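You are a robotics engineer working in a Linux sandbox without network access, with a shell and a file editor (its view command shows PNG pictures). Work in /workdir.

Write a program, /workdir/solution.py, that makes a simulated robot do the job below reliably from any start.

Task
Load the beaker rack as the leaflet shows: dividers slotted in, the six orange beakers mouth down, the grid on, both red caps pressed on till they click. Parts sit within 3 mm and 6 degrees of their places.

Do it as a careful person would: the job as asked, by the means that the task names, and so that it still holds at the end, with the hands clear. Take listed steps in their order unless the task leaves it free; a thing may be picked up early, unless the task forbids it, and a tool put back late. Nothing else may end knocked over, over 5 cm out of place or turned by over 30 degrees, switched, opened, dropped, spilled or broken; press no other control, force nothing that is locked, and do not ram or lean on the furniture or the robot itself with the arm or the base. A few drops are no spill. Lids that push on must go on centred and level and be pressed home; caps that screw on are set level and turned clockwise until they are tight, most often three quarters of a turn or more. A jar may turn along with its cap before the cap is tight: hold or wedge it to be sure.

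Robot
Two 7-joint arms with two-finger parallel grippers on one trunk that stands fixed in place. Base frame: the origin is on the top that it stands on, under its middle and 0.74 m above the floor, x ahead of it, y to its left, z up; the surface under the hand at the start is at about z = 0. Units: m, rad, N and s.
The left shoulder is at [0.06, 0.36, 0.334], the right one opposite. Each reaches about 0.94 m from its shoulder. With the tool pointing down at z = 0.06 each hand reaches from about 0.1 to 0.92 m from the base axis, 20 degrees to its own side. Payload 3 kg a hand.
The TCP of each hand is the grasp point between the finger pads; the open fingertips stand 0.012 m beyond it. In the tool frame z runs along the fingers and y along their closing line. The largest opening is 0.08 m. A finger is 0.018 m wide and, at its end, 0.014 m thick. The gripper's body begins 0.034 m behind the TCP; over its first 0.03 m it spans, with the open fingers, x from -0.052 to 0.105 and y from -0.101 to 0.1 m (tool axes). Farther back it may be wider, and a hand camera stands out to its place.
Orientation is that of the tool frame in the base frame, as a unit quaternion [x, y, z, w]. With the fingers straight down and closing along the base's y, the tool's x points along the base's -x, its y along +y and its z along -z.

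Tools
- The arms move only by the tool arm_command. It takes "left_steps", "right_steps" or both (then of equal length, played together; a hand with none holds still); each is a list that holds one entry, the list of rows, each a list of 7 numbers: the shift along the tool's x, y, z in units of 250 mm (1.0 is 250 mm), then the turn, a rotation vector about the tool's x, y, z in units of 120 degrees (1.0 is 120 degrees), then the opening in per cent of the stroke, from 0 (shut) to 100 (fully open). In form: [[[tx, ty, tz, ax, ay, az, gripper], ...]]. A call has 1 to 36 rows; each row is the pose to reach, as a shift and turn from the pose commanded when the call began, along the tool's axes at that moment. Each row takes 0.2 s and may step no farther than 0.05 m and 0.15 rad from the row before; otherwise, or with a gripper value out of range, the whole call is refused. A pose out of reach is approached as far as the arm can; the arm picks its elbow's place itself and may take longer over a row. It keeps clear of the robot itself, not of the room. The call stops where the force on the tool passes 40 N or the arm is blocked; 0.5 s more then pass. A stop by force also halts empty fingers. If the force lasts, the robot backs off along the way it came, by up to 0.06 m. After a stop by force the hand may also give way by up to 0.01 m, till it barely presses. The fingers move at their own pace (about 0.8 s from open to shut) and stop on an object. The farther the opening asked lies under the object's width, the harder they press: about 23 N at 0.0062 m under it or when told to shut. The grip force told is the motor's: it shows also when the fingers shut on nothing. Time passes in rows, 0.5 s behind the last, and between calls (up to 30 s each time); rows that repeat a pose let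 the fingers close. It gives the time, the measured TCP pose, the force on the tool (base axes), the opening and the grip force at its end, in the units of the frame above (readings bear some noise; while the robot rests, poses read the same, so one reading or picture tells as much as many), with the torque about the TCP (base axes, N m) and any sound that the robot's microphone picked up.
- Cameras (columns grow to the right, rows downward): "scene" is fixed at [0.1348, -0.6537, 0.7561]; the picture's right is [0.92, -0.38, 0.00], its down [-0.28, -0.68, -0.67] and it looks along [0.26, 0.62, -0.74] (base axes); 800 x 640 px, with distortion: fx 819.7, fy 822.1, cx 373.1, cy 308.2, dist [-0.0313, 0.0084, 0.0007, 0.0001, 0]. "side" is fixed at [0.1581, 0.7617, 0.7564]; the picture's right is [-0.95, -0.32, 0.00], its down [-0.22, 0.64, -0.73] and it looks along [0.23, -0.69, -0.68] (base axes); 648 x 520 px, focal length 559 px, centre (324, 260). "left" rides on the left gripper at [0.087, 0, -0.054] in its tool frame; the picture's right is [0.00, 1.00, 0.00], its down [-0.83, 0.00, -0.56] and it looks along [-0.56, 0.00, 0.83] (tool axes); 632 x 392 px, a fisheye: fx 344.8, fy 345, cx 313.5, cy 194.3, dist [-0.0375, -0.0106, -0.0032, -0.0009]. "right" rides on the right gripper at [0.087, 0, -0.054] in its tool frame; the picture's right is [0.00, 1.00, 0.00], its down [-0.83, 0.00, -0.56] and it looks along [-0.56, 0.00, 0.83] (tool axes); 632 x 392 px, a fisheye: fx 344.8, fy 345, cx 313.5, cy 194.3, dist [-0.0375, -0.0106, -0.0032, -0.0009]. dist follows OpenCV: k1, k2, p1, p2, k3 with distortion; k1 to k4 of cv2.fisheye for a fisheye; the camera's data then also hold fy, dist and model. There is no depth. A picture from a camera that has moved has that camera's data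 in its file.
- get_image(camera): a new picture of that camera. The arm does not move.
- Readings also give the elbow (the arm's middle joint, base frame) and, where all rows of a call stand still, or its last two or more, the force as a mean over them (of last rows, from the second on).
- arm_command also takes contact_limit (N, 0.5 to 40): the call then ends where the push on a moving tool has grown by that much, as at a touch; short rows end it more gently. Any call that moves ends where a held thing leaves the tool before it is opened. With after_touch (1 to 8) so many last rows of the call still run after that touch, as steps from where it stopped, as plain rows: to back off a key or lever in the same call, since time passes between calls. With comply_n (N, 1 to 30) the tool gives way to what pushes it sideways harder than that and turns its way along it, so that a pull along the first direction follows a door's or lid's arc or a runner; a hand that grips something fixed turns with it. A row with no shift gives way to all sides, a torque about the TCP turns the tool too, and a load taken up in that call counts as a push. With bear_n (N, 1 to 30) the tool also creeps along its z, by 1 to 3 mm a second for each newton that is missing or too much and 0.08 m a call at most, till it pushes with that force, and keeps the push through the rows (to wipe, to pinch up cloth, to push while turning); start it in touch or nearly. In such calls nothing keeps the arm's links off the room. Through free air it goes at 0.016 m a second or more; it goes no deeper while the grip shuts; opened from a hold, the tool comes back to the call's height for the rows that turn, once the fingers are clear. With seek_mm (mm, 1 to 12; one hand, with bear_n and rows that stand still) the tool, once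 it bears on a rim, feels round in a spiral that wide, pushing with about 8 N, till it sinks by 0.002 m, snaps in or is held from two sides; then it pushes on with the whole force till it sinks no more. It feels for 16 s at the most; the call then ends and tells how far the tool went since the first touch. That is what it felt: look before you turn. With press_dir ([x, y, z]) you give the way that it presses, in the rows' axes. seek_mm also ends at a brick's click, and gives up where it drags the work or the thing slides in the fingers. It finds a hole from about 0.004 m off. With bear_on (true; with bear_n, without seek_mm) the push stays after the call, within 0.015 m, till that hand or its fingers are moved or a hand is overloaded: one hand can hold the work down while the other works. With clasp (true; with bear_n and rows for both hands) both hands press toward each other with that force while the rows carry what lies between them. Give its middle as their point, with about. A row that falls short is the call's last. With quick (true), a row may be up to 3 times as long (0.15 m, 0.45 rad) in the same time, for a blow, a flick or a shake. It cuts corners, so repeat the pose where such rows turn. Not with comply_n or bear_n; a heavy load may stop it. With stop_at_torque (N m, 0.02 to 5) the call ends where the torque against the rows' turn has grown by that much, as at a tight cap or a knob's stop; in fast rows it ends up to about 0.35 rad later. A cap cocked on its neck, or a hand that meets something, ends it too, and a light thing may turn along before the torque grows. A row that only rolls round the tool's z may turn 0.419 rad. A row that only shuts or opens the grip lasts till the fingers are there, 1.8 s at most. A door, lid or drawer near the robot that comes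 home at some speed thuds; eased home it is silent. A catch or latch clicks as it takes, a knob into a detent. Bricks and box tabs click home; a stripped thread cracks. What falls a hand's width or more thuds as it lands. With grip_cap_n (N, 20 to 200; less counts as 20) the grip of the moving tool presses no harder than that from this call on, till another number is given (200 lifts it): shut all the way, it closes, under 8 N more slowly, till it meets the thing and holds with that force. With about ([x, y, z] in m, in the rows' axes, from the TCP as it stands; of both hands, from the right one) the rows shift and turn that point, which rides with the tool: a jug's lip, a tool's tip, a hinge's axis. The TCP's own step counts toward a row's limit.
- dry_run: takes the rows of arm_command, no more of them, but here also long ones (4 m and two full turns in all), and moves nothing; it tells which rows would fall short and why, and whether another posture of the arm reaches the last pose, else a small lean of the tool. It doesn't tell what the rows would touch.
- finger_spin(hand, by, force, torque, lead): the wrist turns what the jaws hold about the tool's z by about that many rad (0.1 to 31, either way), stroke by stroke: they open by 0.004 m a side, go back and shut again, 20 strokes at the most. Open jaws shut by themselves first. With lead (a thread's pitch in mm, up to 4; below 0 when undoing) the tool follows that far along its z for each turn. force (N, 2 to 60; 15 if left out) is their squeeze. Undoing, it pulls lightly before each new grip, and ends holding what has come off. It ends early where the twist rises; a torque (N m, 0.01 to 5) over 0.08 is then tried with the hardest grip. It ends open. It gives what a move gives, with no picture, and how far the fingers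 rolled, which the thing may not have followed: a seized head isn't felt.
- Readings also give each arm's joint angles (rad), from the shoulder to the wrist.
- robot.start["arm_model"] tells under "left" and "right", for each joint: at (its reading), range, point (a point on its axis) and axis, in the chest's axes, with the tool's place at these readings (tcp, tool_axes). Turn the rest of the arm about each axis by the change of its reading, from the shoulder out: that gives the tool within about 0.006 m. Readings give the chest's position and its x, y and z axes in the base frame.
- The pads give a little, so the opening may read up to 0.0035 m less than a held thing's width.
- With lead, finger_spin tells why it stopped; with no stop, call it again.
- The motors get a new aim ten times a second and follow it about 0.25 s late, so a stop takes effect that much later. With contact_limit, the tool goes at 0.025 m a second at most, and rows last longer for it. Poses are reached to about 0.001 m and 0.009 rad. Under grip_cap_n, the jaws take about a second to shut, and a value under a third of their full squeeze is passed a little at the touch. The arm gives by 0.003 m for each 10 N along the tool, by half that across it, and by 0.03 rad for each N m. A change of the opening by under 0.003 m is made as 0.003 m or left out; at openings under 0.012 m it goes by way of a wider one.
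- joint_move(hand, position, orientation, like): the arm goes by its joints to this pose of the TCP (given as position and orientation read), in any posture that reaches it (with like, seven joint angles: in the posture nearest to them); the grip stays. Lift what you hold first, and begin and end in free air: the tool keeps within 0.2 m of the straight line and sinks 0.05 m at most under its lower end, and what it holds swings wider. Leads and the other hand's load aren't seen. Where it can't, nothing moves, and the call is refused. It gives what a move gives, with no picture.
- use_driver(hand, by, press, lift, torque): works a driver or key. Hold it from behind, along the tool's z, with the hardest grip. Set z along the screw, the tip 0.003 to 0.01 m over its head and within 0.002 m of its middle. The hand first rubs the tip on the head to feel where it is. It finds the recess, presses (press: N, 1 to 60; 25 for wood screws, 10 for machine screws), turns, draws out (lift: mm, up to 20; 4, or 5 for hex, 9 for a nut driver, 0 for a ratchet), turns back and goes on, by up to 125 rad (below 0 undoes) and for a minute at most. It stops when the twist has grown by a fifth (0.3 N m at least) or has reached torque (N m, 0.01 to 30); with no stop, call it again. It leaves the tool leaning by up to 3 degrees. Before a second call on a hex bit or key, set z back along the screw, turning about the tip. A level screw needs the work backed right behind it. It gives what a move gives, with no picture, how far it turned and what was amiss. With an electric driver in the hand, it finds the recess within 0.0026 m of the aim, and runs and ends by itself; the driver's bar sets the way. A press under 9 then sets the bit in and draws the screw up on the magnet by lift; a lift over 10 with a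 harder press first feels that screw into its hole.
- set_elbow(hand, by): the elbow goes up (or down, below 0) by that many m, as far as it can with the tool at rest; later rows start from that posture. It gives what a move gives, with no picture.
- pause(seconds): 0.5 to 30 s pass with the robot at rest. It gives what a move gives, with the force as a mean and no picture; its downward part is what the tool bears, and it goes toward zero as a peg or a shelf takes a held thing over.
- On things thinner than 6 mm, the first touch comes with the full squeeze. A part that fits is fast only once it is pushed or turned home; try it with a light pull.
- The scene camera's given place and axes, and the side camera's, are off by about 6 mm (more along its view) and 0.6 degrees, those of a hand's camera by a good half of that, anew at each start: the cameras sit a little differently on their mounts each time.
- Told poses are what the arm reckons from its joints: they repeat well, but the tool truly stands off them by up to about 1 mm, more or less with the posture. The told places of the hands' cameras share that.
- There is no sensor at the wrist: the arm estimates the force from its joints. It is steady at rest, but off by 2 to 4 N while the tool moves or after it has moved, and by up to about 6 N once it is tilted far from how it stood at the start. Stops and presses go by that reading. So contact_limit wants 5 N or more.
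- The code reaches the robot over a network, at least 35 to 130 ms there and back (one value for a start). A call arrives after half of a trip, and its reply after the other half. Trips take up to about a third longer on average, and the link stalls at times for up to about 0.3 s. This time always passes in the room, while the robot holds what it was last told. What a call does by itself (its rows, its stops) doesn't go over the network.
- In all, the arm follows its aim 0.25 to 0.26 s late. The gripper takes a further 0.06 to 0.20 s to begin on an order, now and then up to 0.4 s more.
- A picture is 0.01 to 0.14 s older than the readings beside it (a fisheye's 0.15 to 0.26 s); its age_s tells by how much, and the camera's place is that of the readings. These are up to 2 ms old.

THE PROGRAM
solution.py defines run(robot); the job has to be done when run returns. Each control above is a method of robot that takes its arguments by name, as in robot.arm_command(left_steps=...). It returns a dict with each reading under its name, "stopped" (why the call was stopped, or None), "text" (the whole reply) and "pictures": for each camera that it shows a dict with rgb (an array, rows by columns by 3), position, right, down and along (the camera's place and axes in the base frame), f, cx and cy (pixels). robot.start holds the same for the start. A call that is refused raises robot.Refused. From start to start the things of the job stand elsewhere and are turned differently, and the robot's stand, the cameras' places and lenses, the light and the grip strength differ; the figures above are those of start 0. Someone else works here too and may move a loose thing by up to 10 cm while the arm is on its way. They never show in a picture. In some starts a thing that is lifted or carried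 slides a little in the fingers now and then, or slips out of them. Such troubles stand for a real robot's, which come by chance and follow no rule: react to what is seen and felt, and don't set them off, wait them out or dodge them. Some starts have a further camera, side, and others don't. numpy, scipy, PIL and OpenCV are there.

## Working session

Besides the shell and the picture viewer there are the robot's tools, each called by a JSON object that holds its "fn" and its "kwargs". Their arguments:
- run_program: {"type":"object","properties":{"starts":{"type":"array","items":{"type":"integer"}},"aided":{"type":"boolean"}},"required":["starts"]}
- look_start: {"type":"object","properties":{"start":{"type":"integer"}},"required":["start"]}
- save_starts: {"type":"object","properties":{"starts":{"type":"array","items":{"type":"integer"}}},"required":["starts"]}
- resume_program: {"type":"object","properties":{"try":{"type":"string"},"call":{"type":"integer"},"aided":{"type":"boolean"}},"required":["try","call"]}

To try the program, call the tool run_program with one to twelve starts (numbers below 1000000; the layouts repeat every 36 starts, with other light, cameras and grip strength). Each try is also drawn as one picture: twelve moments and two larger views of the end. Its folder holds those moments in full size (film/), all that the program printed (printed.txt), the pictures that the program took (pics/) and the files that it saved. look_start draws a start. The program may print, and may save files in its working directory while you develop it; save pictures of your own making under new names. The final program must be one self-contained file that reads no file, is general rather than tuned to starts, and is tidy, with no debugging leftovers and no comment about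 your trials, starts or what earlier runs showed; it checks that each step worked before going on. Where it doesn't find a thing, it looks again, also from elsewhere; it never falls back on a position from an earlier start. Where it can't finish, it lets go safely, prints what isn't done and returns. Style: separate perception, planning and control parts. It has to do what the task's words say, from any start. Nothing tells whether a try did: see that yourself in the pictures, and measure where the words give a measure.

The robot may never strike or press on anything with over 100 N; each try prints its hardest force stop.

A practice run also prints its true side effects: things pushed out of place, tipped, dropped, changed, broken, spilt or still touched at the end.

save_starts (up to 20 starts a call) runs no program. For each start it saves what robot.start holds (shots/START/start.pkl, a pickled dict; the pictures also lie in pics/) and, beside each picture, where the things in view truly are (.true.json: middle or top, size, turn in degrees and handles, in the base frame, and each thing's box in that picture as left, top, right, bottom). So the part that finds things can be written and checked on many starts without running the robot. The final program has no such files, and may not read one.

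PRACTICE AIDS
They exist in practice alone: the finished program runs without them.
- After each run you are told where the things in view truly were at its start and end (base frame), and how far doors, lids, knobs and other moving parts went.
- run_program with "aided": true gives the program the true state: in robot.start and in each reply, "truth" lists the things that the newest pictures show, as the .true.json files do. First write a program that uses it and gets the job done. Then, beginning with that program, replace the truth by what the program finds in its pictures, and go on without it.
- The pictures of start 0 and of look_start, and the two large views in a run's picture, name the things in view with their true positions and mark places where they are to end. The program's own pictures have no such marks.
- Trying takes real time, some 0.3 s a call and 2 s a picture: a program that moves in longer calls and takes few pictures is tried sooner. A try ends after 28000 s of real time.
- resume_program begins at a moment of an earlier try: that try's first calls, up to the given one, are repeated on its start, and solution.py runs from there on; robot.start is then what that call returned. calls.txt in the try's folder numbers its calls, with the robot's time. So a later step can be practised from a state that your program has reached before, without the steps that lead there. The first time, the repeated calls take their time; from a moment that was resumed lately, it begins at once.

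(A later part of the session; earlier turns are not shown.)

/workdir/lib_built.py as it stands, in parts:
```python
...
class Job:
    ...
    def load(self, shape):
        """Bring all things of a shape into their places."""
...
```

```bash
cd /workdir; sed -n 1,350p src/30_perception.py
```

```text
# =============================================================================
# Perception
# =============================================================================

TABLE_TINT = np.array([0.85, 1, 0.85])
WORKSPACE = rectangle(0.45, 0.9, 0.45, 0.15)
FAINT_EDGE = 3.0


class Camera:
    """A hand's fisheye camera: its lens, its colour cast and its place on the hand."""

    def __init__(self, picture):
        self.mount = CAMERA_MOUNT
        self.focal = np.array([picture["f"], picture["fy"]])
        self.centre = np.array([picture["cx"], picture["cy"]])
        self.distortion = np.r_[picture["dist"][::-1], 1]
        self.gains = None
        self.size = picture["rgb"].shape[1::-1]
        pixels = np.dstack(np.meshgrid(*map(np.arange, self.size)))
        self.usable = self.frames(pixels)
        flat = (pixels - self.centre) / self.focal
        angles = np.linspace(0, 1.3, 200)
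        angle = np.interp(np.linalg.norm(flat, axis=2), angles * np.polyval(self.distortion, angles ** 2), angles)
        self.rays = np.dstack([unit(flat) * np.sin(angle)[..., None], np.cos(angle)])

    def project(self, points):
        radius = np.hypot(points[..., 0], points[..., 1]) + 1e-12
        angle = np.minimum(np.arctan2(radius, points[..., 2]), 1.4)
        scale = angle * np.polyval(self.distortion, angle ** 2) / radius
        return points[..., :2] * scale[..., None] * self.focal + self.centre

    def frames(self, pixels):
        """Which pixels lie in the part of the picture that the lens draws well."""
        inside = ((pixels > 3) & (pixels < np.subtract(self.size, 4))).all(-1)
        return inside & (np.linalg.norm((pixels - self.centre) / self.focal, axis=-1) < 0.95)

    def balance(self, rgb):
        """The picture without its colour cast, which the first sight of the table tells."""
        rgb = rgb.astype(np.float32)
        if self.gains is None:
            hue, saturation, _ = cv2.split(cv2.cvtColor(rgb, cv2.COLOR_RGB2HSV))
            table = np.median(rgb[(hue > 62) & (hue < 170) & (saturation > 0.08)], axis=0)
            self.gains = (TABLE_TINT * table[1] / table).astype(np.float32)
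        return rgb * self.gains


class Viewpoint:
    """A hand's camera at a pose of the tool."""

    def __init__(self, camera, tool, opening):
        self.camera, self.tool = camera, tool
        self.hand = placed(grown(BODY_SOLIDS[:1], 0.003) + grown(finger_solids(opening), 0.0015), tool)

    @property
    def pose(self):
        return self.tool @ self.camera.mount

    @property
    def eye(self):
        return self.pose[:3, 3]

    def past(self, cargo):
        """Take into account what the hand holds, given in the tool frame."""
        self.hand += placed(grown(cargo, 0.002), self.tool)
        return self

    def project(self, points):
        return self.camera.project(apply(inverse(self.pose), points))

    def shows(self, points, blockers=()):
        """Which points are in the picture and in front of the hand and the blockers."""
        shown = self.camera.frames(self.project(points))
        for solid in [*self.hand, *blockers]:
            if shown.any():
                shown[shown] = ~solid.hides(self.eye, points[shown])
        return shown

    def depth(self, solids):
        """For each pixel the distance to the nearest of the solids, 9 m where there is none."""
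        coarse = self.camera.rays[1::3, 1::3]
        rays = coarse.reshape(-1, 3) @ self.pose[:3, :3].T
        depth = np.full(len(rays), 9, np.float32)
        for solid in solids:
            enter, leave = solid.span(self.eye, rays)
            depth = np.where(enter < np.minimum(leave, depth), enter, depth)
        depth = cv2.erode(np.float32(depth).reshape(coarse.shape[:2]), np.ones((3, 3)))
        return cv2.resize(depth, self.camera.size, interpolation=cv2.INTER_NEAREST_EXACT)

    def clear(self, blockers):
        """The pixels that show none of the hand and the blockers."""
        return np.float32((self.depth([*self.hand, *blockers]) > 1) & self.camera.usable)


class View(Viewpoint):
    """A picture from a hand's camera, with the tool's pose at that moment."""

    def __init__(self, camera, rgb, tool, opening):
        super().__init__(camera, tool, opening)
        self.rgb = camera.balance(rgb)

    @cached_property
    def gradient(self):
        smooth = cv2.GaussianBlur(self.rgb, (0, 0), 0.7)
        return [cv2.Sobel(smooth, -1, *order, ksize=3) / 8 for order in ((1, 0), (0, 1))]

    @cached_property
    def colours(self):
        smooth = cv2.GaussianBlur(self.rgb, (0, 0), 0.8)
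        hue, saturation, value = cv2.split(cv2.cvtColor(smooth, cv2.COLOR_RGB2HSV))
        red, green, blue = cv2.split(smooth + 4)
        table = (green > 1.07 * red) & (green > 1.07 * blue)
        light = np.median(value[table]) if table.any() else 100
        masks = {"table": table,
                 "covered": ~table,
                 "blue": (blue > 1.25 * red) & (blue > 1.1 * green),
                 "orange": ndimage.binary_fill_holes((hue > 13) & (hue < 40) & (saturation > 0.45)),
                 "red": ndimage.binary_fill_holes((wrap(hue + 3, 360) ** 2 < 256) & (saturation > 0.35) & (value > 25)),
                 "wood": (hue > 18) & (hue < 46) & (saturation > 0.22) & (saturation < 0.62),
                 "dark": ~table & (saturation < 0.3) & (value < 0.62 * light),
                 "pale": ~table & (saturation < 0.22) & (value > 0.62 * light)}
        return {name: mask.astype(np.float32) for name, mask in masks.items()}

    def tint(self, colour, points):
        """How much of a colour the picture has at the points."""
        return sample(self.colours[colour], self.project(points)[None])[0]


def sample(image, pixels):
    """An image read between its pixels; the pixels come as rows by columns by 2."""
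    return cv2.remap(image, pixels.astype(np.float32), None, cv2.INTER_LINEAR)


def morph(mask, operation, size):
    return cv2.morphologyEx(mask, operation, cv2.getStructuringElement(cv2.MORPH_ELLIPSE, (size, size)))


class Outline:
    """The edges of a thing that one view should show, and how they shift with its pose."""

    def __init__(self, thing, view, frame, blockers):
        shape, self.view = thing.shape, view
        points, first, second = shape.edges.transpose(1, 0, 2)
        sight = unit(apply(inverse(thing.pose), view.eye) - points)
        front, rear = (first * sight).sum(1) > 0, (second * sight).sum(1) > 0
        crease = front & rear & shape.creased & (np.maximum(first[:, 2], second[:, 2]) > 0.9)
        sense = np.where(np.where(crease, first[:, 2] > 0.9, front), 1, -1)
        kept = front if shape.sheet else (front != rear) | crease
        along = (unit(np.cross(first, second)) * sense[:, None])[kept] @ thing.pose[:3, :3].T
        points = apply(thing.pose, points[kept])
        shown = view.shows(points, blockers)
        for solid in thing.solids:
            shown[shown] = ~solid.hides(view.eye, points[shown], shape.lattice)
        self.points = points = points[shown]
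        along = along[shown]

        self.pixels = view.project(points)
        slopes = np.stack([view.project(points + 1e-5 * axis) - self.pixels for axis in np.eye(3)], 2) / 1e-5
        tangents = unit((slopes @ along[:, :, None])[:, :, 0])
        self.normals = np.c_[-tangents[:, 1], tangents[:, 0]]
        axes = frame[:3, :3].T
        motions = [np.broadcast_to(axis, points.shape) for axis in axes]
        motions += [np.cross(axis, points - frame[:3, 3]) for axis in axes]
        self.flow = slopes @ np.stack(motions, 2)
        self.rows = (self.normals[:, None] @ self.flow)[:, 0]
        self.colour = view.colours[shape.colour] if shape.round else None
        self.sheen = 0.004 * np.linalg.norm(self.rows[:, :3], axis=1)   # how far in from its rim a round thing may glare
        self.signed = shape.contrast is not None
        weights = np.float32(shape.contrast) if self.signed else None
        self.gradient = [image @ weights if self.signed else image for image in view.gradient]

    def strength(self, offsets):
        """How strong the edges are when shifted by the offsets (tries by samples by 2)."""
        across, down = (sample(image, self.pixels + offsets) for image in self.gradient)
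        if self.signed:
            return -(across * self.normals[:, 0] + down * self.normals[:, 1])
        return np.linalg.norm(across * self.normals[:, :1] + down * self.normals[:, 1:], axis=2)

    def score(self, steps):
        """How well the edges fit after each of the steps of the pose."""
        total = []
        for chunk in np.array_split(steps, len(steps) // 2000 + 1):
            strength = self.strength(np.einsum("nij,kj->kni", self.flow, chunk))
            total.append((strength / (np.abs(strength) + 2 * FAINT_EDGE)).sum(1))
        return np.concatenate(total)

    def match(self, window):
        """For each sample the distance to the best edge nearby, and that edge's weight."""
        offsets = np.arange(-window - 0.5, window + 0.6, 0.5)
        profile = self.strength(offsets[:, None, None] * self.normals)
        low, middle, high = profile[:-2], profile[1:-1], profile[2:]
        peaks = np.where((middle > low) & (middle >= high), middle, 0)
        best = (peaks / (1 + (offsets[1:-1, None] / window) ** 2)).argmax(0), np.arange(profile.shape[1])
        bend = np.minimum((low + high - 2 * middle)[best], -1e-6)
        distance = offsets[1:-1][best[0]] + np.clip(0.25 * (low - high)[best] / bend, -0.5, 0.5)
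        strength = np.maximum(peaks[best], 0)
        if self.colour is not None:
            inward = distance - np.maximum(2.5, np.outer((0, 0.5, 1), self.sheen))
            strength *= sample(self.colour, self.pixels + inward[..., None] * self.normals).max(0)
        return distance, strength ** 2 / (strength ** 2 + FAINT_EDGE ** 2)


@dataclass(eq=False)
class Sighting(Thing):
    """A fitted thing, with the number of edge samples in view and the fit's information matrix."""

    count: int = 0
    information: np.ndarray = None


class Fit:
    """Moves a guessed thing until its edges lie on those of the pictures.

    `spread` says how far the guess may be off in each of the six freedoms of the
    frame, which is the thing's own unless another is given.
    """

    def __init__(self, guess, views, spread, blockers=(), frame=None):
        self.guess, self.views, self.blockers = guess, views, blockers
        self.spread = np.asarray(spread, float)
        self.frame = guess.pose if frame is None else frame

    def pose(self, offset):
        return self.frame @ twist(offset) @ inverse(self.frame) @ self.guess.pose

    def outlines(self, offset):
        thing = Thing(self.guess.shape, self.pose(offset))
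        outlines = [Outline(thing, view, self.frame, self.blockers) for view in self.views]
        return [outline for outline in outlines if len(outline.pixels) > 5]

    def refine(self, offset=np.zeros(6), windows=(3, 2, 1.5, 1.5)):
        for window in windows:
            outlines = self.outlines(offset)
            if not outlines:
                return Sighting(self.guess.shape, self.guess.pose)
            rows = np.vstack([outline.rows for outline in outlines])
            distance, weight = np.hstack([outline.match(window) for outline in outlines])
            step = np.zeros(6)
            for scale in (window, 1, 0.6, 0.6):
                weighted = rows.T * weight / (1 + ((distance - rows @ step) / scale) ** 2)
                information = weighted @ rows + np.diag(self.spread ** -2)
                step = np.linalg.solve(information, weighted @ distance - offset / self.spread ** 2)
            offset = offset + step
        support = np.mean((np.abs(distance - rows @ step) < 1.2) & (weight > 0.3))
        return Sighting(self.guess.shape, self.pose(offset), support, len(rows), information)

    def search(self, *freedoms):
        """Sweep through the spread of these freedoms and refine the most promising places."""
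        outlines, freedoms = self.outlines(np.zeros(6)), list(freedoms)
        if not outlines:
            return Sighting(self.guess.shape, self.guess.pose)
        rows = np.vstack([outline.rows for outline in outlines])
        counts = np.percentile(np.abs(rows[:, freedoms]), 80, axis=0) * self.spread[freedoms] / 1.5 + 0.5
        counts /= max(1, np.prod(2 * counts + 1) * len(rows) / 1e7) ** (1 / len(freedoms))
        lattice = np.meshgrid(*[np.linspace(-1, 1, 2 * math.ceil(count) + 1) for count in counts])
        steps = np.zeros((lattice[0].size, 6))
        steps[:, freedoms] = np.stack(lattice, -1).reshape(-1, len(freedoms)) * self.spread[freedoms]
        scores = sum(outline.score(steps) for outline in outlines).reshape(lattice[0].shape)
        peaks = np.flatnonzero((scores == ndimage.maximum_filter(scores, 5)) & (scores >= scores.max() * 0.6))
        peaks = peaks[np.argsort(-scores.flat[peaks])][:4]
        return plainest([self.refine(steps[peak]) for peak in peaks] or [self.refine()])


def footprint(solids, points, z):
    """The distance of the solids from points of the table raised to that height."""
    return np.min([solid.distance(points + z * Z) for solid in solids], axis=0)


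class Plan:
    """Views laid flat on level planes over a part of the table."""

    def __init__(self, views, outline, blockers=(), cell=0.003):
        self.views, self.blockers, self.cell = views, blockers, cell
        axes = [np.arange(low, high, cell) for low, high in zip(outline.min(0), outline.max(0))]
        self.points = np.dstack(np.meshgrid(*axes, [0.0], indexing="ij"))
        corners = np.int32((outline - outline.min(0)) / cell)[:, ::-1]
        self.within = cv2.fillConvexPoly(np.zeros(self.points.shape[:2], np.uint8), corners, 1)
        self.clear = [view.clear(blockers) for view in views]

    def layers(self, colour, z):
        """For each view, where that plane has the colour, and where it is seen at all."""
        for view, clear in zip(self.views, self.clear):
            pixels = view.project(self.points + z * Z)
            yield sample(view.colours[colour] * clear, pixels), sample(clear, pixels)

    def share(self, colour, z):
        coloured, seen = np.sum(list(self.layers(colour, z)), axis=0)
        return coloured / np.maximum(seen, 1), np.minimum(seen, 1)

    def candidates(self, shape, rests, least, most):
        """Places where the shape's sections have its colour and their borders have not.

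        `rests` are the poses to try at the origin; the best places come first.
        """
        levels = shape.levels
        shares = [self.share(shape.colour, z) for z in levels]
        radius = np.linalg.norm(shape.skin[:, :2], axis=1).max()
        span = np.arange(-(cells := math.ceil((radius + 0.015) / self.cell)), cells + 1) * self.cell
        local = np.dstack(np.meshgrid(span, span, [0.0], indexing="ij"))
        scores = []
        for rest in rests:
            sums = np.zeros((4, *self.points.shape[:2]), np.float32)
            for z, (share, seen) in zip(levels, shares):
                distance = footprint(placed(shape.solids, rest), local, z)
                for k, part in enumerate((distance < 0.0005, (distance > 0.004) & (distance < 0.012))):
                    kernel = np.float32(part / max(part.sum(), 1) / len(levels))
                    sums[2 * k] += cv2.filter2D(share, -1, kernel, borderType=cv2.BORDER_CONSTANT)
                    sums[2 * k + 1] += cv2.filter2D(seen, -1, kernel, borderType=cv2.BORDER_CONSTANT)
            scores.append(sums[0] / np.maximum(sums[1], 0.6) - 0.6 * sums[2] / np.maximum(sums[3], 0.3))
        best, score = np.argmax(scores, axis=0), np.max(scores, axis=0) * self.within
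        found = []
        while len(found) < most and score.max() > least:
            index = np.unravel_index(score.argmax(), score.shape)
            thing = Thing(shape, pose(self.points[index]) @ rests[best[index]], score[index])
            found.append(thing)
            score[footprint(thing.solids, self.points, levels[0]) < 0.015] = 0
            score[np.linalg.norm(self.points - self.points[index], axis=2) < 0.8 * radius] = 0
        return found


def adjust_mount(camera, sightings):
    """Set the camera's place on its hand so that its (view, sighting) pairs of one thing agree."""
    before = camera.mount
    seen = [inverse(view.pose) @ sighting.pose for view, sighting in sightings]
    wander = np.diag(np.repeat([0.0002, 0.0004], 3) ** 2)
    weights = [np.linalg.cholesky(np.linalg.inv(np.linalg.inv(sighting.information) + wander)).T
               for _, sighting in sightings]

    def misfit(unknowns):
        mount, thing = before @ twist(unknowns[:6]), sightings[0][1].pose @ twist(unknowns[6:])
        errors = [weight @ untwist(inverse(view.tool @ mount @ relative) @ thing)
                  for (view, _), relative, weight in zip(sightings, seen, weights)]
        return np.concatenate(errors + [untwist(inverse(CAMERA_MOUNT) @ mount) / np.repeat([0.005, 0.015], 3)])

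    result = least_squares(misfit, np.zeros(12), loss="soft_l1", f_scale=2, x_scale=0.001)
    camera.mount = before @ twist(result.x[:6])
    return sightings[0][1].pose @ twist(result.x[6:])


FIXED = 1e-4
ROUGH = (0.01, 0.01, 0.002, 0.01, 0.01, 0.06)
NEAR = (0.004, 0.004, 0.001, 0.005, 0.005, 0.03)
SLID = (0.006, 0.006, 1e-5, 1e-5, 1e-5, 0.04)
TUMBLED = (0.005, 0.005, 0.005, 0.15, 0.1, 0.1)
CLINGING = (0.002, 0.006, 0.002, 0.03, 0.03, FIXED)
UPRIGHT = 6 * DEGREE
WIDE_WINDOWS = (6, 5, 4, 3, 2, 1.5, 1.5)


def locate(guess, views, spread, blockers=()):
```

```bash
cd /workdir; sed -n 350,700p src/30_perception.py; cat tools/devlog.py
```

```text
def locate(guess, views, spread, blockers=()):
    """Fit a thing that rests somewhere near its guess."""
    turning = not guess.shape.round or lean(guess.pose) > UPRIGHT
    spread = [*spread[:5], spread[5] if turning else FIXED]
    fit = Fit(guess, views, spread, blockers, pose(guess.pose[:3, 3]))
    return fit.search(*(0, 1, 5)[:2 + turning])


def plain(sighting, least=0.55):
    return sighting.count >= 20 and sighting.support >= least


def plainest(sightings):
    return max(sightings, key=lambda sighting: sighting.support * (sighting.count >= 20))


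def calibrate(camera, views, rack):
    """Calibrate a camera on views of the rack; give the rack, or None if the views disagree."""
    wide, narrow = (0.015, 0.015, 0.008, 0.03, 0.03, 0.08), (0.004, 0.004, 0.003, 0.03, 0.03, 0.02)
    rack = plainest(locate(rack, [view], wide) for view in views)
    before = camera.mount
    for spread in (wide, narrow, narrow):
        sightings = [locate(rack, [view], spread) for view in views]
        least = max(0.75, max(sighting.support for sighting in sightings) - 0.12)
        pairs = [pair for pair in zip(views, sightings) if plain(pair[1], least)]
        if len(pairs) < 3:
            break
        rack = Thing(RACK, adjust_mount(camera, pairs))
    else:
        if len(pairs) > 3 and max(gap(rack.pose, sighting.pose)[0] for _, sighting in pairs) < 0.0015:
            return rack
    camera.mount = before
    return None


def turns(shape, step=5 * DEGREE):
    return [turn(Z, angle) for angle in np.arange(0, shape.symmetry or step, step)]


class Traces:
    """Where the views show a colour that no known thing accounts for."""

    HEIGHT = 0.15

    def __init__(self, colour, views, outline, known, backdrop, table):
        self.views, self.low = views, np.r_[outline.min(0), 0]
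        high = np.r_[outline.max(0), self.HEIGHT]
        self.cell = max(0.003, (np.prod(high - self.low) / 6e5) ** (1 / 3))
        axes = [np.arange(low, top, self.cell) for low, top in zip(self.low, high)]
        self.points = np.stack(np.meshgrid(*axes, indexing="ij"), -1)
        solids = backdrop + [solid for thing in known for solid in thing.solids]
        alike = backdrop + grown([solid for thing in known if thing.shape.colour == colour for solid in thing.solids], 0.002)
        self.room = np.minimum(nearest(self.points.reshape(-1, 1, 3), solids).reshape(self.points.shape[:3]), axes[2])
        self.images = []
        for view in views:
            coloured, foreign = view.colours[colour], (view.depth(alike) < 2) | (view.depth([table]) > 2)
            if colour == "pale":        # a face in the shade is as dark as the mat, but it has windows
                dark = view.colours["dark"]
                foreign |= (dark > 0) & (morph(morph(dark, cv2.MORPH_OPEN, 19), cv2.MORPH_DILATE, 7) > 0)
                coloured = morph(morph(coloured + dark, cv2.MORPH_OPEN, 3), cv2.MORPH_CLOSE, 11)
            telling = view.clear([]) * (1 - coloured * foreign)
            self.images.append(np.dstack([telling * (2 * coloured - 1), telling, view.depth(solids)]))

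    def evidence(self, points):
        """For each view and point: 1 where it has the colour, -1 where another, 0 where it cannot tell."""
        for view, image in zip(self.views, self.images):
            votes, telling, depth = sample(image, view.project(points)).transpose(2, 0, 1)
            in_front = np.linalg.norm(points - view.eye, axis=2) < depth + 0.003
            yield votes * in_front, telling * in_front

    def score(self, shape, poses):
        """How much of the colour the shape covers at the poses, if it rests on something there."""
        skin = np.random.default_rng(0).permutation(shape.skin)[:100]
        points = carried(0.95 * skin + 0.05 * shape.middle, poses)
        squeeze = np.linalg.inv(np.cov(shape.skin.T))
        total = 0
        for view, (votes, _) in zip(self.views, self.evidence(points)):
            sights = unit(((view.eye - points.mean(1))[:, None] @ poses[:, :3, :3])[:, 0])
            breadth = np.sqrt((sights @ squeeze * sights).sum(1) / np.linalg.eigvalsh(squeeze)[-1])
            total = total + votes.mean(1) * (0.25 + 0.75 * breadth)
        room = ndimage.map_coordinates(self.room, (points - self.low).transpose(2, 0, 1) / self.cell, order=1, mode="nearest")
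        sunk = np.maximum(-points[..., 2].min(1), 0)
        return total / len(self.views) - 30 * sunk - 15 * np.maximum(room.min(1) - 0.006, 0)

    def candidates(self, shape, spot, most=4):
        """For the largest patches near the spot, the pose in which the shape covers most of the colour."""
        votes, telling = np.sum(list(self.evidence(self.points.reshape(len(self.points), -1, 3))), axis=0)
        agreed = (votes > 0.6 * np.maximum(telling, 0.6 * len(self.views))).reshape(self.room.shape)
        labels, _ = ndimage.label(agreed & (self.room < 0.06), np.ones((3, 3, 3)))
        closeness = 1 / (1 + (np.linalg.norm((self.points - spot)[..., :2], axis=-1) / 0.12) ** 2)
        sizes = np.bincount(labels.flat, closeness.flat)[1:]
        random = np.random.default_rng(0)
        for label in 1 + np.argsort(-sizes)[:most]:
            middles = random.choice(self.points[labels == label], 8000)
            turned = Rotation.random(len(middles), rng=random)
            for scale in np.geomspace(1, 0.06, 12):
                poses = np.tile(np.eye(4), (len(middles), 1, 1))
                poses[:, :3, :3], poses[:, :3, 3] = turned.as_matrix(), middles - turned.apply(shape.middle)
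                scores = self.score(shape, poses)
                best = np.repeat(np.argsort(-scores)[:50], 50)
                steps = scale * random.normal(size=(len(best), 6)) * random.random((len(best), 1))
                middles, turned = middles[best] + 0.02 * steps[:, :3], Rotation.from_rotvec(0.3 * steps[:, 3:]) * turned[best]
            if scores.max() > 0.05:
                yield Thing(shape, poses[scores.argmax()], scores.max())


def settle(guess, views, blockers):
    """Fit a thing that may lie in any way; which end is which is decided by its edges."""
    shape = guess.shape
    spread = np.array([*TUMBLED[:5], FIXED if shape.round else TUMBLED[5]])

    def fit(frame):
        return Fit(Thing(shape, frame @ pose(-shape.middle)), views, spread, blockers, frame)

    rests = [pose(rotation=guess.pose[:3, :3]) @ turn(X, angle) for angle in (0, math.pi)]
    if shape is CAP:
        rests += [np.eye(4), turn(X, math.pi)]
        rests += [turn(Z, angle * DEGREE) @ turn(X, math.pi / 2) for angle in range(0, 360, 30)]
    fits = [fit(pose(guess.middle) @ rest) for rest in rests]
    sweeps = [(0, 1, 2)] if shape.round else [(0, 1, 2), (1, 2, 3), (0, 2, 4)]
    best = plainest([one.refine(windows=WIDE_WINDOWS) for one in fits] + [one.search(*s) for one in fits for s in sweeps])
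    for k, jolt in enumerate(np.random.default_rng(0).normal(size=(16, 6)) * spread):
        if 0.4 < best.support < 0.8:
            frame = best.pose @ pose(shape.middle) @ twist(jolt) @ turn(X, math.pi * (k % 4 == 3))
            best = plainest([best, fit(frame).refine(windows=WIDE_WINDOWS)])
    if shape.mark:
        over = Thing(shape, best.pose @ overturn(shape.waist))
        if marked(over, views, blockers) > marked(best, views, blockers):
            best = fit(over.pose @ pose(shape.middle)).refine()
    if shape.round:
        best.pose = levelled(best.pose)
    best.pose[2, 3] += max(0, -0.001 - best.skin[:, 2].min())
    return best


def marked(thing, views, blockers):
    """How much of a thing's mark the views show where it should be, less how much they do not."""
    mark = Thing(thing.shape.mark.shape, thing.pose @ thing.shape.mark.pose)
    seen = Fit(mark, views, [0.0005] * 3 + [FIXED] * 3, blockers).refine(windows=(2, 1.5))
    note("  mark", seen.count, seen.support)  #DEV
    return seen.count * (seen.support - 0.33)


def in_hand(load, views, tool, spread, blockers=()):
    """Fit a held thing, whose pose is in the tool frame; it can slide and swing between the pads."""
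    sighting = Fit(Thing(load.shape, tool @ load.pose), views, spread, blockers, tool).search(0, 2, 4)
    sighting.pose = inverse(tool) @ sighting.pose
    return sighting


def clings(load, view, blockers):
    """Whether a thing that was let go still hangs on one of the fingers."""
    seen = Fit(Thing(load.shape, view.tool @ load.pose), [view], CLINGING, blockers, view.tool).search(0, 1, 2)
    note("  clings", round(seen.support, 2), seen.count)  #DEV
    return plain(seen, 0.45)


class Bench:
    """What is known to be where."""

    PARTS_HEIGHT = 0.118

    def __init__(self, fixed):
        self.fixed = fixed
        self.table = WORKSPACE
        self.bare = np.empty((0, 3))
        self.leaflets = []
        self.rack = self.stand = None
        self.loose = []
        self.seated = {}
        self.unknown_height = 0.28

    def part(self, place):
        return Thing(place.shape, self.rack.pose @ self.seated.get(place, place.pose))

    def things(self, *without):
        """All known things but the given things and the parts in the given places."""
        things = [thing for thing in (self.rack, self.stand, *self.loose) if thing and thing not in without]
        return things + [self.part(place) for place in self.seated if place not in without]

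    def tall(self):
        return self.fixed + [solid for leaflet in self.leaflets for solid in leaflet.solids]

    def solids(self, *without):
        return self.tall() + [solid for thing in self.things(*without) for solid in thing.solids]

    def height(self):
        """The height over which a hand passes clear of all but the tall things."""
        return max(self.PARTS_HEIGHT, self.unknown_height, *(thing.skin[:, 2].max() for thing in self.loose))

    def backdrop(self):
        """The robot's bases and the leaflets' faces, whose prints must not be taken for parts."""
        return grown(self.fixed + [leaflet.solids[0] for leaflet in self.leaflets], 0.004)

    def vacant(self, shape):
        return [place for place in PLACES if place.shape is shape and place not in self.seated]

    def lying(self, shape):
        return [thing for thing in self.loose if thing.shape is shape]

    def missing(self, shape):
        return len(self.vacant(shape)) - len(self.lying(shape))

    def on_rack(self, thing):
        return (np.abs(apply(inverse(self.rack.pose), thing.skin)[:, :2]) < RACK_INSIDE).all(1).any()

    def misplacement(self, place):
        """How far a seated part is from its place: sideways, and in height."""
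        error = (self.seated[place] - place.pose)[:3, 3]
        return np.hypot(*error[:2]), abs(error[2])

    def unseat(self, place):
        """Count a seated part among the loose things again, and give it."""
        self.loose.append(self.part(place))
        del self.seated[place]
        return self.loose[-1]

    def replace(self, old, new=None):
        self.loose = [thing for thing in self.loose if thing is not old] + ([new] if new else [])

    @contextlib.contextmanager
    def supposing(self, old, new):
        self.replace(old, new)
        yield
        self.replace(new, old)

    def admit(self, sightings, least=0.62):
        """Take in the plain sightings of missing things that are not known already."""
        for sighting in sorted(sightings, key=lambda s: -s.support):
            known = any(sighting.overlaps(thing) for thing in self.things() if thing.shape.colour == sighting.shape.colour)
            if plain(sighting, least) and self.missing(sighting.shape) > 0 and not known:
                self.loose.append(sighting)

    def plan(self, views, cell):
        return Plan(views, self.table, self.backdrop(), cell)

    def read_table(self, views):
        """Find the table's outline, its bare places and the leaflets that stand on it."""
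        plan = Plan(views, WORKSPACE, cell=0.008)
        labels, _ = ndimage.label(ndimage.binary_opening(plan.share("table", 0)[0] > 0.6, iterations=2))
        top = plan.points[(labels > 0) & (np.bincount(labels.flat)[labels] * plan.cell ** 2 > 0.015)]
        if not len(top):
            raise Setback("the table is not in sight")
        self.table = cv2.convexHull(np.float32(top[:, :2]))[:, 0]
        plan = Plan(views, self.table, cell=0.008)
        plan.within[np.abs(plan.points[..., 0] - self.table[:, 0].max() + 0.2) > 0.1] = 0
        self.leaflets = []
        for guess in plan.candidates(LEAFLET, [turn(Z, angle * DEGREE) for angle in range(-12, 13, 3)], 0.45, 4):
            leaflet = locate(guess, views, (0.03, 0.06, 0.003, FIXED, 0.02, 0.06))
            if plain(leaflet, 0.4) and all(gap(leaflet.pose, other.pose)[0] > 0.35 for other in self.leaflets):
                self.leaflets.append(leaflet)

    def read_bare(self, views):
        """Note the places where something could be set down, were no part in the way."""
        plan = self.plan(views, 0.008)
        bare = np.max([coloured for coloured, _ in plan.layers("table", 0)], axis=0) > 0.5
        for thing in self.loose:
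            bare |= footprint(thing.solids, plan.points, 0.002) < 0.03
        room = ndimage.distance_transform_edt(np.pad(bare * plan.within, 1))[1:-1, 1:-1] * plan.cell
        self.bare = plan.points[::4, ::4][room[::4, ::4] > 0.05]

    def guess_rack(self, views):
        guesses = self.plan(views, 0.005).candidates(RACK, turns(RACK), 0.2, 1)
        return guesses[0] if guesses else None

    def read_rack(self, views, blockers=()):
        """Follow a small slide of the rack; tell whether the views show it there."""
        rack = locate(self.rack, views, SLID, self.solids(self.rack) + list(blockers))
        note("  rack", rack.count, round(rack.support, 2), between(self.rack.pose, rack.pose))  #DEV
        steady = np.all(np.less(gap(rack.pose, self.rack.pose), (0.001, 0.01)))
        if rack.count >= 100 and rack.support >= (0.45 if steady else 0.6):
            self.rack = rack
        return self.rack is rack

    def read_stand(self, views):
        """Find the stand and the dividers in its slots."""
        best = (0, None, [])
        for guess in self.plan(views, 0.005).candidates(STAND, turns(STAND), 0.25, 3):
            for quarter in (0, math.pi / 2):
                stand = locate(Thing(STAND, guess.pose @ turn(Z, quarter)), views, (0.02, 0.02, *SLID[2:5], 0.14))
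                if plain(stand, 0.4):
                    dividers = self._slotted(stand, views)
                    mark = stand.support + sum(plain(divider, 0.62) for divider in dividers)
                    best = max(best, (mark, stand, dividers), key=lambda entry: entry[0])
        if best[1] and not any(best[1].overlaps(thing) for thing in self.things(self.stand)):
            self.stand = best[1]
            self.admit(best[2])

    @staticmethod
    def _slotted(stand, views):
        """Sightings for the stand's slots: the long divider where it fits best, and short ones."""
        long, short = ([locate(Thing(shape, stand.pose @ shift(0, y, STAND_TOP)), views, (0.01, 0.01, *SLID[2:]))
                        for y in STAND_SLOTS] for shape in DIVIDERS)
        lead = [first.support - second.support for first, second in zip(long, short)]
        return [long[k] if lead[k] >= max(*lead, -0.17) else short[k] for k in range(len(lead))]

    def read_upright(self, shape, views):
        """Look for missing things of a shape that stand as they did at first."""
        if self.missing(shape) > 0 and shape in DIVIDERS:
            self.read_stand(views)
        elif self.missing(shape) > 0:
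            plan = self.plan(views, 0.003 if shape.round else 0.004)
            guesses = plan.candidates(shape, turns(shape), 0.3, len(self.vacant(shape)) + 3)
            blockers = self.backdrop() + self.solids(*self.lying(shape))
            self.admit(locate(guess, views, ROUGH, blockers) for guess in guesses if not self.on_rack(guess))

    def forget_moved(self, views):
        """Forget the loose beakers and caps whose places lack their colour; give what was forgotten."""
        moved = []
        for thing, view in itertools.product(self.loose, views):
            if thing.shape.round and thing not in moved and np.linalg.norm(view.eye - thing.middle) < 0.42:
                core = (3 * thing.skin + thing.middle) / 4
                shown = view.shows(core, grown(self.solids(thing), 0.003))
                if shown.mean() > 0.6 and view.tint(thing.shape.colour, core[shown]).mean() < 0.55:
                    moved.append(thing)
        self.loose = [thing for thing in self.loose if thing not in moved]
        return moved

    def suspects(self, shape, views, spot):
        """Sightings of what may be things of a shape, in any pose round the spot; the plainest come first."""
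        low, high = self.table.min(0) - 0.08, self.table.max(0) + 0.08
        table = Solid.box((low[0], high[0]), (low[1], high[1]), (-0.01, 0))
        outline = np.clip(rectangle(0.25, 0.25, *spot[:2]), low, high)
        traces = Traces(shape.colour, views, outline, self.things(), self.backdrop(), table)
        found = [settle(guess, views, self.solids()) for guess in traces.candidates(shape, spot)]
        found = [sighting for sighting in found if traces.score(shape, sighting.pose[None])[0] > 0.03]
        return sorted(found, key=lambda sighting: -sighting.support ** 2 * sighting.count)

    def read_seat(self, place, views, noise):
        """Follow a seated part that has shifted by more than the noise; tell whether the views show it."""
        spread = (0.005, 0.005, FIXED if place.shape is BEAKER else 0.002, 0.002, 0.002, 0.03)
        part = self.part(place)
        seen = locate(part, views, spread, self.solids(place))
        note("  seat", PLACES.index(place), seen.count, round(seen.support, 2), between(self.rack.pose @ place.pose, seen.pose))  #DEV
        if plain(seen) and gap(part.pose, seen.pose)[0] > noise:
            self.seated[place] = inverse(self.rack.pose) @ seen.pose
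        return plain(seen)


# ---- development wrapper: records the calls of a try -------------------------
_real_run = run
_NOTES = []
_T0 = __import__("time").time()
np.set_printoptions(precision=1, suppress=True, linewidth=200)


def tw(matrix):
    return "[" + " ".join("%.1f" % v for v in untwist(matrix) * np.repeat([1e3, 57.3], 3)) + "]"


def between(first, second, frame=None):
    frame = first if frame is None else frame
    return tw(inverse(frame) @ second @ inverse(first) @ frame)


def extra(reply):
    usual = ("left", "right", "chest", "time", "pictures", "truth", "text", "stops so far")
    return {k: str(v)[11:62] if k == "stopped" else v for k, v in reply.items() if not k.startswith(usual + ("stopped in",)) and v is not None}


def note(*items):
    def show(t):
        if isinstance(t, Thing):
            return "%s(%.4f %.4f %.4f y%.1f l%.1f s%.2f)" % (t.shape.name, *t.pose[:3, 3], np.degrees(heading(t.pose)), np.degrees(lean(t.pose)), t.support)
        return "%.4g" % t if isinstance(t, float) else str(t)
    _NOTES.append("#%d " % (len(REC.log) - 1) + " ".join(map(show, items)))


class _Recorder:
    def __init__(self, robot):
        self._robot, self.start, self.Refused, self.log = robot, robot.start, robot.Refused, []
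        self.log.append(("start", {}, self._slim(robot.start)))
        globals()["REC"] = self

    def _slim(self, reply):
        out = {k: v for k, v in reply.items() if k != "pictures"}
        out["pictures"] = {c: {k: v for k, v in p.items() if k != "rgb"} for c, p in reply.get("pictures", {}).items()}
        if "truth" in reply:
            self.truth = reply["truth"]
        return out

    def __getattr__(self, name):
        def call(**kw):
            try:
                reply = getattr(self._robot, name)(**kw)
            except self._robot.Refused as e:
                self.log.append((name, kw, {"refused": str(e)}))
                note("REFUSED", str(e)[:200])
                raise
            self.log.append((name, kw, self._slim(reply)))
            if name != "get_image" and extra(reply):
                note("    >", extra(reply))
            return reply
        return call


STATES = {}
SHAPES = {s.name: s for s in (RACK, STAND, LEAFLET, *ORDER)}
RESUME = None
KINDS = None
DROPS = {}   # shape name -> chance per carry
#DROPS#


def snapshot(job):
    b, T = job.bench, lambda t: t and (t.shape.name, t.pose)
    loads = {s: dict(vars(h.load), shape=h.load.shape.name, taken=T(h.load.taken), first=None) for s, h in job.hands.items() if h.load}
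    STATES[len(REC.log) - 1] = dict(
        table=b.table, bare=b.bare, leaflets=[T(t) for t in b.leaflets], rack=T(b.rack), stand=T(b.stand), loose=[T(t) for t in b.loose],
        seated={PLACES.index(p): v for p, v in b.seated.items()}, shunned=list(job.planner.shunned), loads=loads,
        lost={k.name: v for k, v in job.lost.items()}, start={k: v for k, v in REC.start.items() if k in ("arm_model", "chest position", "chest axes")},
        hands={s: (h.camera.mount, h.camera.gains, h.asked) for s, h in job.hands.items()})


def restore(job):
    s, b, T = RESUME, job.bench, lambda t: t and Thing(SHAPES[t[0]], t[1])
    b.table, b.bare, b.leaflets, b.rack, b.stand = s["table"], s["bare"], [T(t) for t in s["leaflets"]], T(s["rack"]), T(s["stand"])
    b.loose, b.seated, b.unknown_height = [T(t) for t in s["loose"]], {PLACES[k]: v for k, v in s["seated"].items()}, 0
    job.planner.shunned, job.lost = s["shunned"], {SHAPES[k]: v for k, v in s["lost"].items()}
    for side, hand in job.hands.items():
        hand.camera.mount, hand.camera.gains, hand.asked = s["hands"][side]
        if side in s["loads"]:
            d = s["loads"][side]
            hand.load = Load(**dict(d, shape=SHAPES[d["shape"]], taken=T(d["taken"])))


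_load = Job.load
Job.load = lambda self, shape: _load(self, shape) if KINDS is None or shape.name in KINDS else None


def run(robot):
    import pickle, traceback
    rec = _Recorder(robot)
    if RESUME:
        rec.start = dict(rec.start, **RESUME["start"], pictures={s: robot.get_image(camera=s)["pictures"][s] for s in SIDES})
        rec.log[0] = ("start", {}, rec._slim(rec.start))
        Job.survey = restore
    try:
        _real_run(rec)
    except Exception:
        note(traceback.format_exc())
        raise
    finally:
        import time
        note("wall %.0f cpu %.0f" % (time.time() - _T0, time.process_time()))
        pickle.dump(rec.log, open("log.pkl", "wb"))
        pickle.dump(STATES, open("states.pkl", "wb"))
        open("notes.txt", "w").write("\n".join(_NOTES) + "\n")


# ---- forced drops, to practise the recoveries ----------------------------------
_follow = Hand.follow
_STATE = {"rng": None, "load": None, "rows": None, "count": {}}


def _dropping(self, poses, **options):
    poses = list(poses)
    if _STATE["rng"] is None:
        _STATE["rng"] = np.random.default_rng(int(1e4 * abs(sum(REC.start["left_position"]) + 7 * sum(REC.start["right_position"]))) + sum(int(p["rgb"].sum()) for p in REC.start["pictures"].values()))
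    rng = _STATE["rng"]
    if self.load is not None and self.load is not _STATE["load"] and self.asked == 0:
        name = self.load.shape.name
        _STATE["load"] = self.load
        fresh = self.load.usual and _STATE["count"].get(name, 0) < DROPS.get("most", 1) and abs(self.pose[2, 3] - self.load.source[2, 3]) < 0.001 and not getattr(self.load, "nudged", False)
        _STATE["rows"] = int(rng.integers(4, 36)) if fresh and rng.random() < DROPS.get(name, 0) else None
    if self.load is None or options:
        _STATE["rows"] = None if "contact_limit" in options else _STATE["rows"]
    if self.load is None or _STATE["rows"] is None or options or self.pose[2, 3] + 0.004 > poses[-1][2, 3] and len(poses) < 7:
        return _follow(self, poses, **options)
    k = _STATE["rows"]
    if k >= len(poses):
        _STATE["rows"] -= len(poses)
        return _follow(self, poses, **options)
    _STATE["rows"] = None
    load = self.load
    _STATE["count"][load.shape.name] = _STATE["count"].get(load.shape.name, 0) + 1
    local, part = inverse(self.pose), poses[:min(k + 3, 34)]
    rows = [[*untwist(local @ p)[:3] / ROW_SHIFT, *untwist(local @ p)[3:] / ROW_TURN, 0 if i < len(part) - 3 else min(100, 100 * (self.width + 0.01) / STROKE)] for i, p in enumerate(part)]
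    self.link.call("arm_command", **{f"{self.side}_steps": [np.array(rows).tolist()]})
    note("FORCED DROP", load.shape.name, self.pose[:3, 3] * 1000)
    self.load = None
    raise Loss(Thing(load.shape, self.pose @ load.pose))


Hand.follow = _dropping
```

```bash
cd /workdir; cat tmp/n.sh tmp/m.sh; for r in runs/030_*; do echo == $r; grep -n -B8 "does not go in" $r/notes.txt | grep -v "^.*    >" | cut -c1-220 | head -60; done
```

```text
#!/bin/bash
# n.sh RUN [from] [lines]: the notes without routine lines and repeats
grep -v -E "^#[0-9]+ (cal|survey|  confirm|  rack|  elbow|  seat)" /workdir/runs/$1/notes.txt | awk -v f=${2:-0} '{k=substr($1,2)+0} k>=f' | uniq | sed -E "s/'stopped \(left hand\)'.*//; s/short divider/SD/g; s/long divider/LD/g" | cut -c1-${W:-150} | head -${3:-40}
#!/bin/bash
# m.sh RUN [from] [lines]: only the main events
W=${W:-135} /workdir/tmp/n.sh $1 ${2:-0} 2000 | grep -v -E " (load|move|inserted|gripped|mark|clings) |'heard': 'thud'|'stopped': 'row|search" | head -${3:-40}
== runs/030_start10
125-#334   confirm 56 0.71 [-0.1 0.1 0.0 -0.0 0.0 0.0]
126-#336   confirm 30 0.83 [0.2 0.4 0.4 -0.0 0.0 0.0]
127-#337 gripped 0.0187 34.9
128-#340   elbow [ 0.8  0.4  0.3  2.2 -0.7  0.2 -2.5] [ 1.2  0.3  0.   2.2 -0.3  0.1 -2.8] 0.003272 0.01971
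129-#351 measured 3 113 0.96 [0.7 0.2 0.2 2.3 -5.2 0.5]
130-#351   rack 1954 0.7 [0.1 -0.6 -0.0 0.0 0.0 -0.0]
132-#355 inserted left True [-0.3 -1.1 12.4 0.0 0.1 0.3] [1.5, 2.1, 2.7]
133:#355 SETBACK the cap does not go in [ 289.6 -213.7  133.2]
134-#358   elbow [ 1.7  0.4 -0.6  2.1  1.1  0.7  1.4] [1.2 0.3 0.  2.1 0.9 0.5 1.6] 0.0112 0.02316
135-#369 measured 3 95 0.68 [-1.2 0.2 0.7 -0.1 3.0 -0.1]
136-#369   rack 1965 0.71 [-0.3 -0.1 -0.0 0.0 0.0 -0.1]
138-#373 inserted left True [-0.0 -1.3 10.4 0.0 0.1 0.2] [0.6, -0.5, -0.1]
139:#373 SETBACK the cap does not go in [ 290.6 -214.6  132.4]
140-#385   elbow [ 0.8  0.2 -1.   1.5  0.1  1.8 -3.3] [-0.1  0.1  0.   1.5 -0.   1.8 -3.2] 0.01018 0.04
141-#393 measured 3 91 0.78 [1.0 -0.5 -1.4 -0.5 -0.1 -0.1]
142-#393   rack 1782 0.7 [-0.1 0.0 -0.0 -0.0 -0.0 0.1]
144-#397 inserted left True [-1.2 -1.1 12.6 -0.2 0.3 0.2] [0.1, -1.2, 1.9]
145:#397 SETBACK the cap does not go in [ 291.3 -215.6  132.9]
--
160-#456   confirm 60 0.98 [-0.2 -0.2 0.3 0.0 0.0 -0.0]
161-#458   confirm 60 1 [-0.4 -0.1 0.3 0.0 0.0 -0.0]
162-#459 gripped 0.0189 35.2
163-#462   elbow [ 0.7 -0.2  0.7  2.7  0.2  0.6  0.3] [ 1.3 -0.1  0.   2.7 -0.   0.6  0.4] 0.004872 0.01574
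164-#473 measured 3 113 0.81 [1.2 -0.1 0.5 0.5 1.1 -0.1]
165-#473   rack 1738 0.87 [-0.0 0.3 0.0 -0.0 -0.0 0.0]
167-#477 inserted left True [0.3 0.4 12.9 0.1 0.1 0.3] [-0.5, -0.4, 2.1]
168:#477 SETBACK the cap does not go in [156.7 -33.4 128.3]
== runs/030_start15
73-#248   confirm 56 0.93 [0.0 -0.2 0.3 -0.0 -0.0 0.0]
74-#250   confirm 60 0.87 [0.0 -0.0 0.5 0.0 0.0 -0.0]
75-#251 gripped 0.0189 33
76-#254   elbow [ 0.6 -0.3  0.5  2.7  0.1  1.1 -0.1] [ 1.  -0.2  0.   2.7  0.   1.1  0. ] 0.002249 0.03213
77-#269 measured 3 81 0.89 [1.1 0.4 0.7 0.3 0.7 0.1]
78-#269   rack 1797 0.75 [0.1 -0.6 0.0 0.0 -0.0 0.2]
80-#274 inserted left True [-0.4 -0.5 13.2 0.1 0.1 -0.3] [1.8, -0.5, -1.9]
81:#274 SETBACK the cap does not go in [209.5 101.5 132.3]
82-#288 measured 3 90 0.88 [0.7 -0.9 0.1 0.3 0.5 -0.1]
83-#288   rack 1769 0.83 [0.3 -0.1 -0.0 -0.0 0.0 -0.1]
85-#294 inserted left True [-0.5 0.4 13.6 0.2 -0.3 -0.2] [1.8, -0.6, 0.0]
86:#294 SETBACK the cap does not go in [208.7 100.5 132.5]
== runs/030_start17
== runs/030_start19
96-#241 handover left [332.5 123.3 272.7 8.8 -67.2 13.2] [0.0 0.0 21.0 -127.3 127.3 0.0]
97-#253 measured 3 1322 0.82 [-1.1 -0.5 0.4 -0.0 0.1 -0.2]
98-#277 measured 3 784 0.77 [-2.2 -0.8 -4.1 0.1 -0.0 0.1]
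99-#277   rack 2552 0.57 [1.1 2.6 0.0 -0.0 0.0 -0.0]
100-#280   rack 802 0.89 [-0.0 0.1 0.0 0.0 -0.0 0.1]
101-#282   rack 1441 0.91 [-0.1 0.0 -0.0 -0.0 -0.0 0.0]
103-#287 inserted right True [-0.2 0.6 22.8 0.2 0.1 -0.1] [-2.7, -0.6, -0.6]
104:#287 SETBACK the grid does not go in [263.2   9.8 130.3]
--
168-#508 pick right cap(0.4731 -0.0637 -0.0005 y-0.0 l0.1 s0.97) moved [-5.5 2.4 -0.5 -0.1 -0.1 0.0] grip [0.0 0.0 21.0 0.0 180.0 0.0]
169-#511   confirm 60 1 [-0.3 0.2 -0.1 0.0 -0.0 -0.0]
170-#513   confirm 60 0.98 [-0.2 0.2 -0.1 0.0 -0.0 -0.0]
171-#514 gripped 0.0188 33.9
172-#527 measured 3 97 0.97 [-2.3 -1.8 -2.4 0.4 6.1 0.2]
173-#527   rack 1974 0.76 [-3.7 0.4 0.0 -0.0 0.0 -0.1]
175-#531 inserted right True [0.1 0.3 17.9 -0.2 -0.1 -0.1] [1.1, -1.1, 2.9]
176:#531 SETBACK the cap does not go in [354.   75.3 131.6]
177-#532   elbow [ 0.7  0.2  0.3  2.2 -0.1  0.8 -2.7] [ 1.   0.2  0.   2.2  0.   0.8 -2.8] 0.001489 0.03205
178-#549 measured 3 92 0.89 [-0.8 0.3 -0.0 -1.7 -1.9 0.0]
179-#549   rack 1923 0.59 [2.4 -0.5 0.0 0.0 -0.0 0.4]
180-#551   elbow [ 0.4 -1.3 -0.9  2.4 -0.8  1.8  0.6] [-1.  -0.6  0.   2.5  0.   1.3 -0.2] 0.06378 0.04
181-#553   rack 692 0.81 [3.2 -2.0 -0.0 0.0 -0.0 0.2]
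182-#555   rack 1318 0.89 [0.0 0.0 0.0 0.0 0.0 -0.0]
184-#557 inserted right True [0.4 -0.8 17.1 0.2 -0.2 0.3] [1.2, -0.7, 1.1]
185:#557 SETBACK the cap does not go in [358.1  72.9 130.8]
186-#560   elbow [ 1.3  0.2 -0.3  2.3 -0.   0.7  1.4] [ 1.   0.2  0.   2.3 -0.1  0.7  1.5] 0.001216 0.03277
187-#571 measured 3 88 0.92 [5.7 2.0 -0.3 -1.4 -8.7 0.0]
188-#571   rack 1927 0.66 [-2.3 3.8 0.0 -0.0 0.0 -0.1]
190-#576 inserted right True [0.8 -0.3 18.7 -0.1 -0.0 0.1] [1.4, -1.8, 1.9]
191:#576 SETBACK the cap does not go in [353.8  75.9 131.7]
== runs/030_start2
== runs/030_start20
130-#361   confirm 60 1 [0.2 -0.2 0.5 -0.0 0.0 0.0]
131-#363   confirm 60 0.93 [0.5 -0.1 0.2 -0.0 0.0 -0.0]
132-#364 gripped 0.0191 42
133-#367   elbow [0.7 0.1 0.6 2.4 0.1 0.6 1.6] [1.2 0.1 0.  2.4 0.2 0.6 1.5] 0.0033 0.03025
134-#381 measured 3 72 0.83 [-2.2 0.8 -3.1 0.9 7.3 -0.1]
135-#381   rack 1777 0.77 [-0.1 -1.1 0.0 0.0 0.0 0.0]
137-#385 inserted left True [-0.7 -0.1 15.2 -0.2 0.3 0.3] [-1.0, -0.6, 0.9]
138:#385 SETBACK the cap does not go in [ 207.6 -128.5  130.6]
--
160-#471   confirm 60 1 [-0.0 0.1 0.6 -0.0 -0.0 0.0]
161-#473   confirm 60 0.93 [-0.7 -0.2 0.1 -0.0 -0.0 0.0]
162-#474 gripped 0.0186 42.2
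163-#477   elbow [ 0.4 -0.1  0.4  2.7  0.1  0.6 -1.5] [ 0.8 -0.1  0.   2.7 -0.   0.6 -1.4] 0.001046 0.03355
164-#491 measured 3 97 0.86 [2.9 -1.2 -0.9 0.1 -11.4 0.0]
165-#491   rack 1407 0.76 [0.2 1.1 0.0 0.0 0.0 0.1]
167-#496 inserted left True [-0.4 0.2 15.2 0.2 0.2 -0.0] [-0.7, -0.8, 0.0]
168:#496 SETBACK the cap does not go in [342.6  53.2 130.5]
== runs/030_start21
== runs/030_start8
```

```bash
cd /workdir; export PYTHONPATH=$PYTHONPATH:/workdir OMP_NUM_THREADS=1 OPENBLAS_NUM_THREADS=1; cat tools/case.py; cat tmp/show.py; cat tools/crops.py; python3 - <<'E'
import pickle
log=pickle.load(open('runs/030_start19/log.pkl','rb'))
last=None
for k,(n,kw,r) in enumerate(log):
    for t in r.get('truth',[]) or []:
        if 'rack' in t['name'] and 'leaf' not in t['name']:
            s={a:b for a,b in t.items() if a not in ('box','boxes','size')}
            if str(s)!=last: print(k,str(s)[:250]); last=str(s)
E
```

```text
"""A job's state at a call of a recorded try, with the views taken in a range of calls."""
import sys,pickle,glob,cv2,numpy as np
sys.path.insert(0,'/workdir/tools'); sys.path.insert(0,'/workdir')
import lib_built as L, data, state
np.set_printoptions(precision=1,suppress=True,linewidth=200)
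def case(run,call,first,last):
    bench,arms,planner,d=state.load(run,call)
    lg=data.log(run); files=[f for f in sorted(glob.glob(f'/workdir/runs/{run}/pics/*.png'),key=lambda f:int(f.split('/')[-1].split('_')[0])) if '/000_' not in f]
    F=dict(zip([k for k,e in enumerate(lg) if e[0]=='get_image'],files[-sum(e[0]=='get_image' for e in lg):]))
    cams={}; views=[]; rd=lg[0][2]
    for k,(n,kw,r) in enumerate(lg[:last+1]):
        if n=='get_image' and k>=first:
            side=kw['camera']; p=dict(r['pictures'][side],rgb=cv2.imread(F[k])[...,::-1].copy())
            if side not in cams:
                cams[side]=L.Camera(p); cams[side].mount,cams[side].gains=d['hands'][side][:2]
            views.append(data.view(cams[side],side,p,rd)); views[-1].k=k
        elif 'left_position' in r: rd=r
    return bench,planner,views,d
import sys; sys.path.insert(0,'tools')
import data, numpy as np, lib_built as L
np.set_printoptions(precision=2,suppress=True,linewidth=200)
lg=data.log(sys.argv[1]); st=lg[0][2]; arms={s:L.Arm(st,s) for s in L.SIDES}
for k in range(int(sys.argv[2]),int(sys.argv[3])+1):
    n,kw,r=lg[k]
    if n=='get_image': continue
    side='left' if 'left_steps' in kw or kw.get('hand')=='left' else 'right'
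    if side+'_position' not in r: print(k,r); continue
    P=L.pose(r[side+'_position'],L.Rotation.from_quat(r[side+'_orientation']).as_matrix())
    a,room=arms[side].solve([P])
    print(k,side,len(kw.get(side+'_steps',[[]])[0]),{a:b for a,b in kw.items() if 'steps' not in a},'t%.1f'%r['time'],np.array(r[side+'_position'])*1e3,'q',np.array(r[side+'_joint angles']),'mine',a[0],'F',r[side+'_ft_force'],(r['stopped'] or '')[:90])
    if len(sys.argv)>4: print('     ',r['text'][:int(sys.argv[4])].replace('\n',' | '))
"""crops.py RUN:call:first:last:x:y:z ... : enlarged crops round a point, one row for each case"""
import sys; sys.path.insert(0,'/workdir/tools')
from case import *
rows=[]; R=int(__import__('os').environ.get('R',30)); N=7
for a in sys.argv[1:]:
    run,call,first,last,x,y,z=a.split(':'); b,P,V,d=case(run,int(call),int(first),int(last)); row=[]
    for v in V[-N:]:
        p=v.project(np.array([[float(x),float(y),float(z)]]))[0]
        im=cv2.getRectSubPix(np.clip(v.rgb,0,255).astype(np.uint8)[...,::-1].copy(),(2*R,2*R),tuple(map(float,p)))
        im=cv2.resize((255*(im/255.)**0.75).astype(np.uint8),(210,210),interpolation=cv2.INTER_CUBIC); cv2.putText(im,str(v.k),(3,15),0,0.5,(0,255,255)); row.append(im)
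    rows.append(np.hstack(row+[np.zeros((210,210,3),np.uint8)]*(N-len(row))))
cv2.imwrite('/workdir/tmp/a.png',np.vstack(rows))
```

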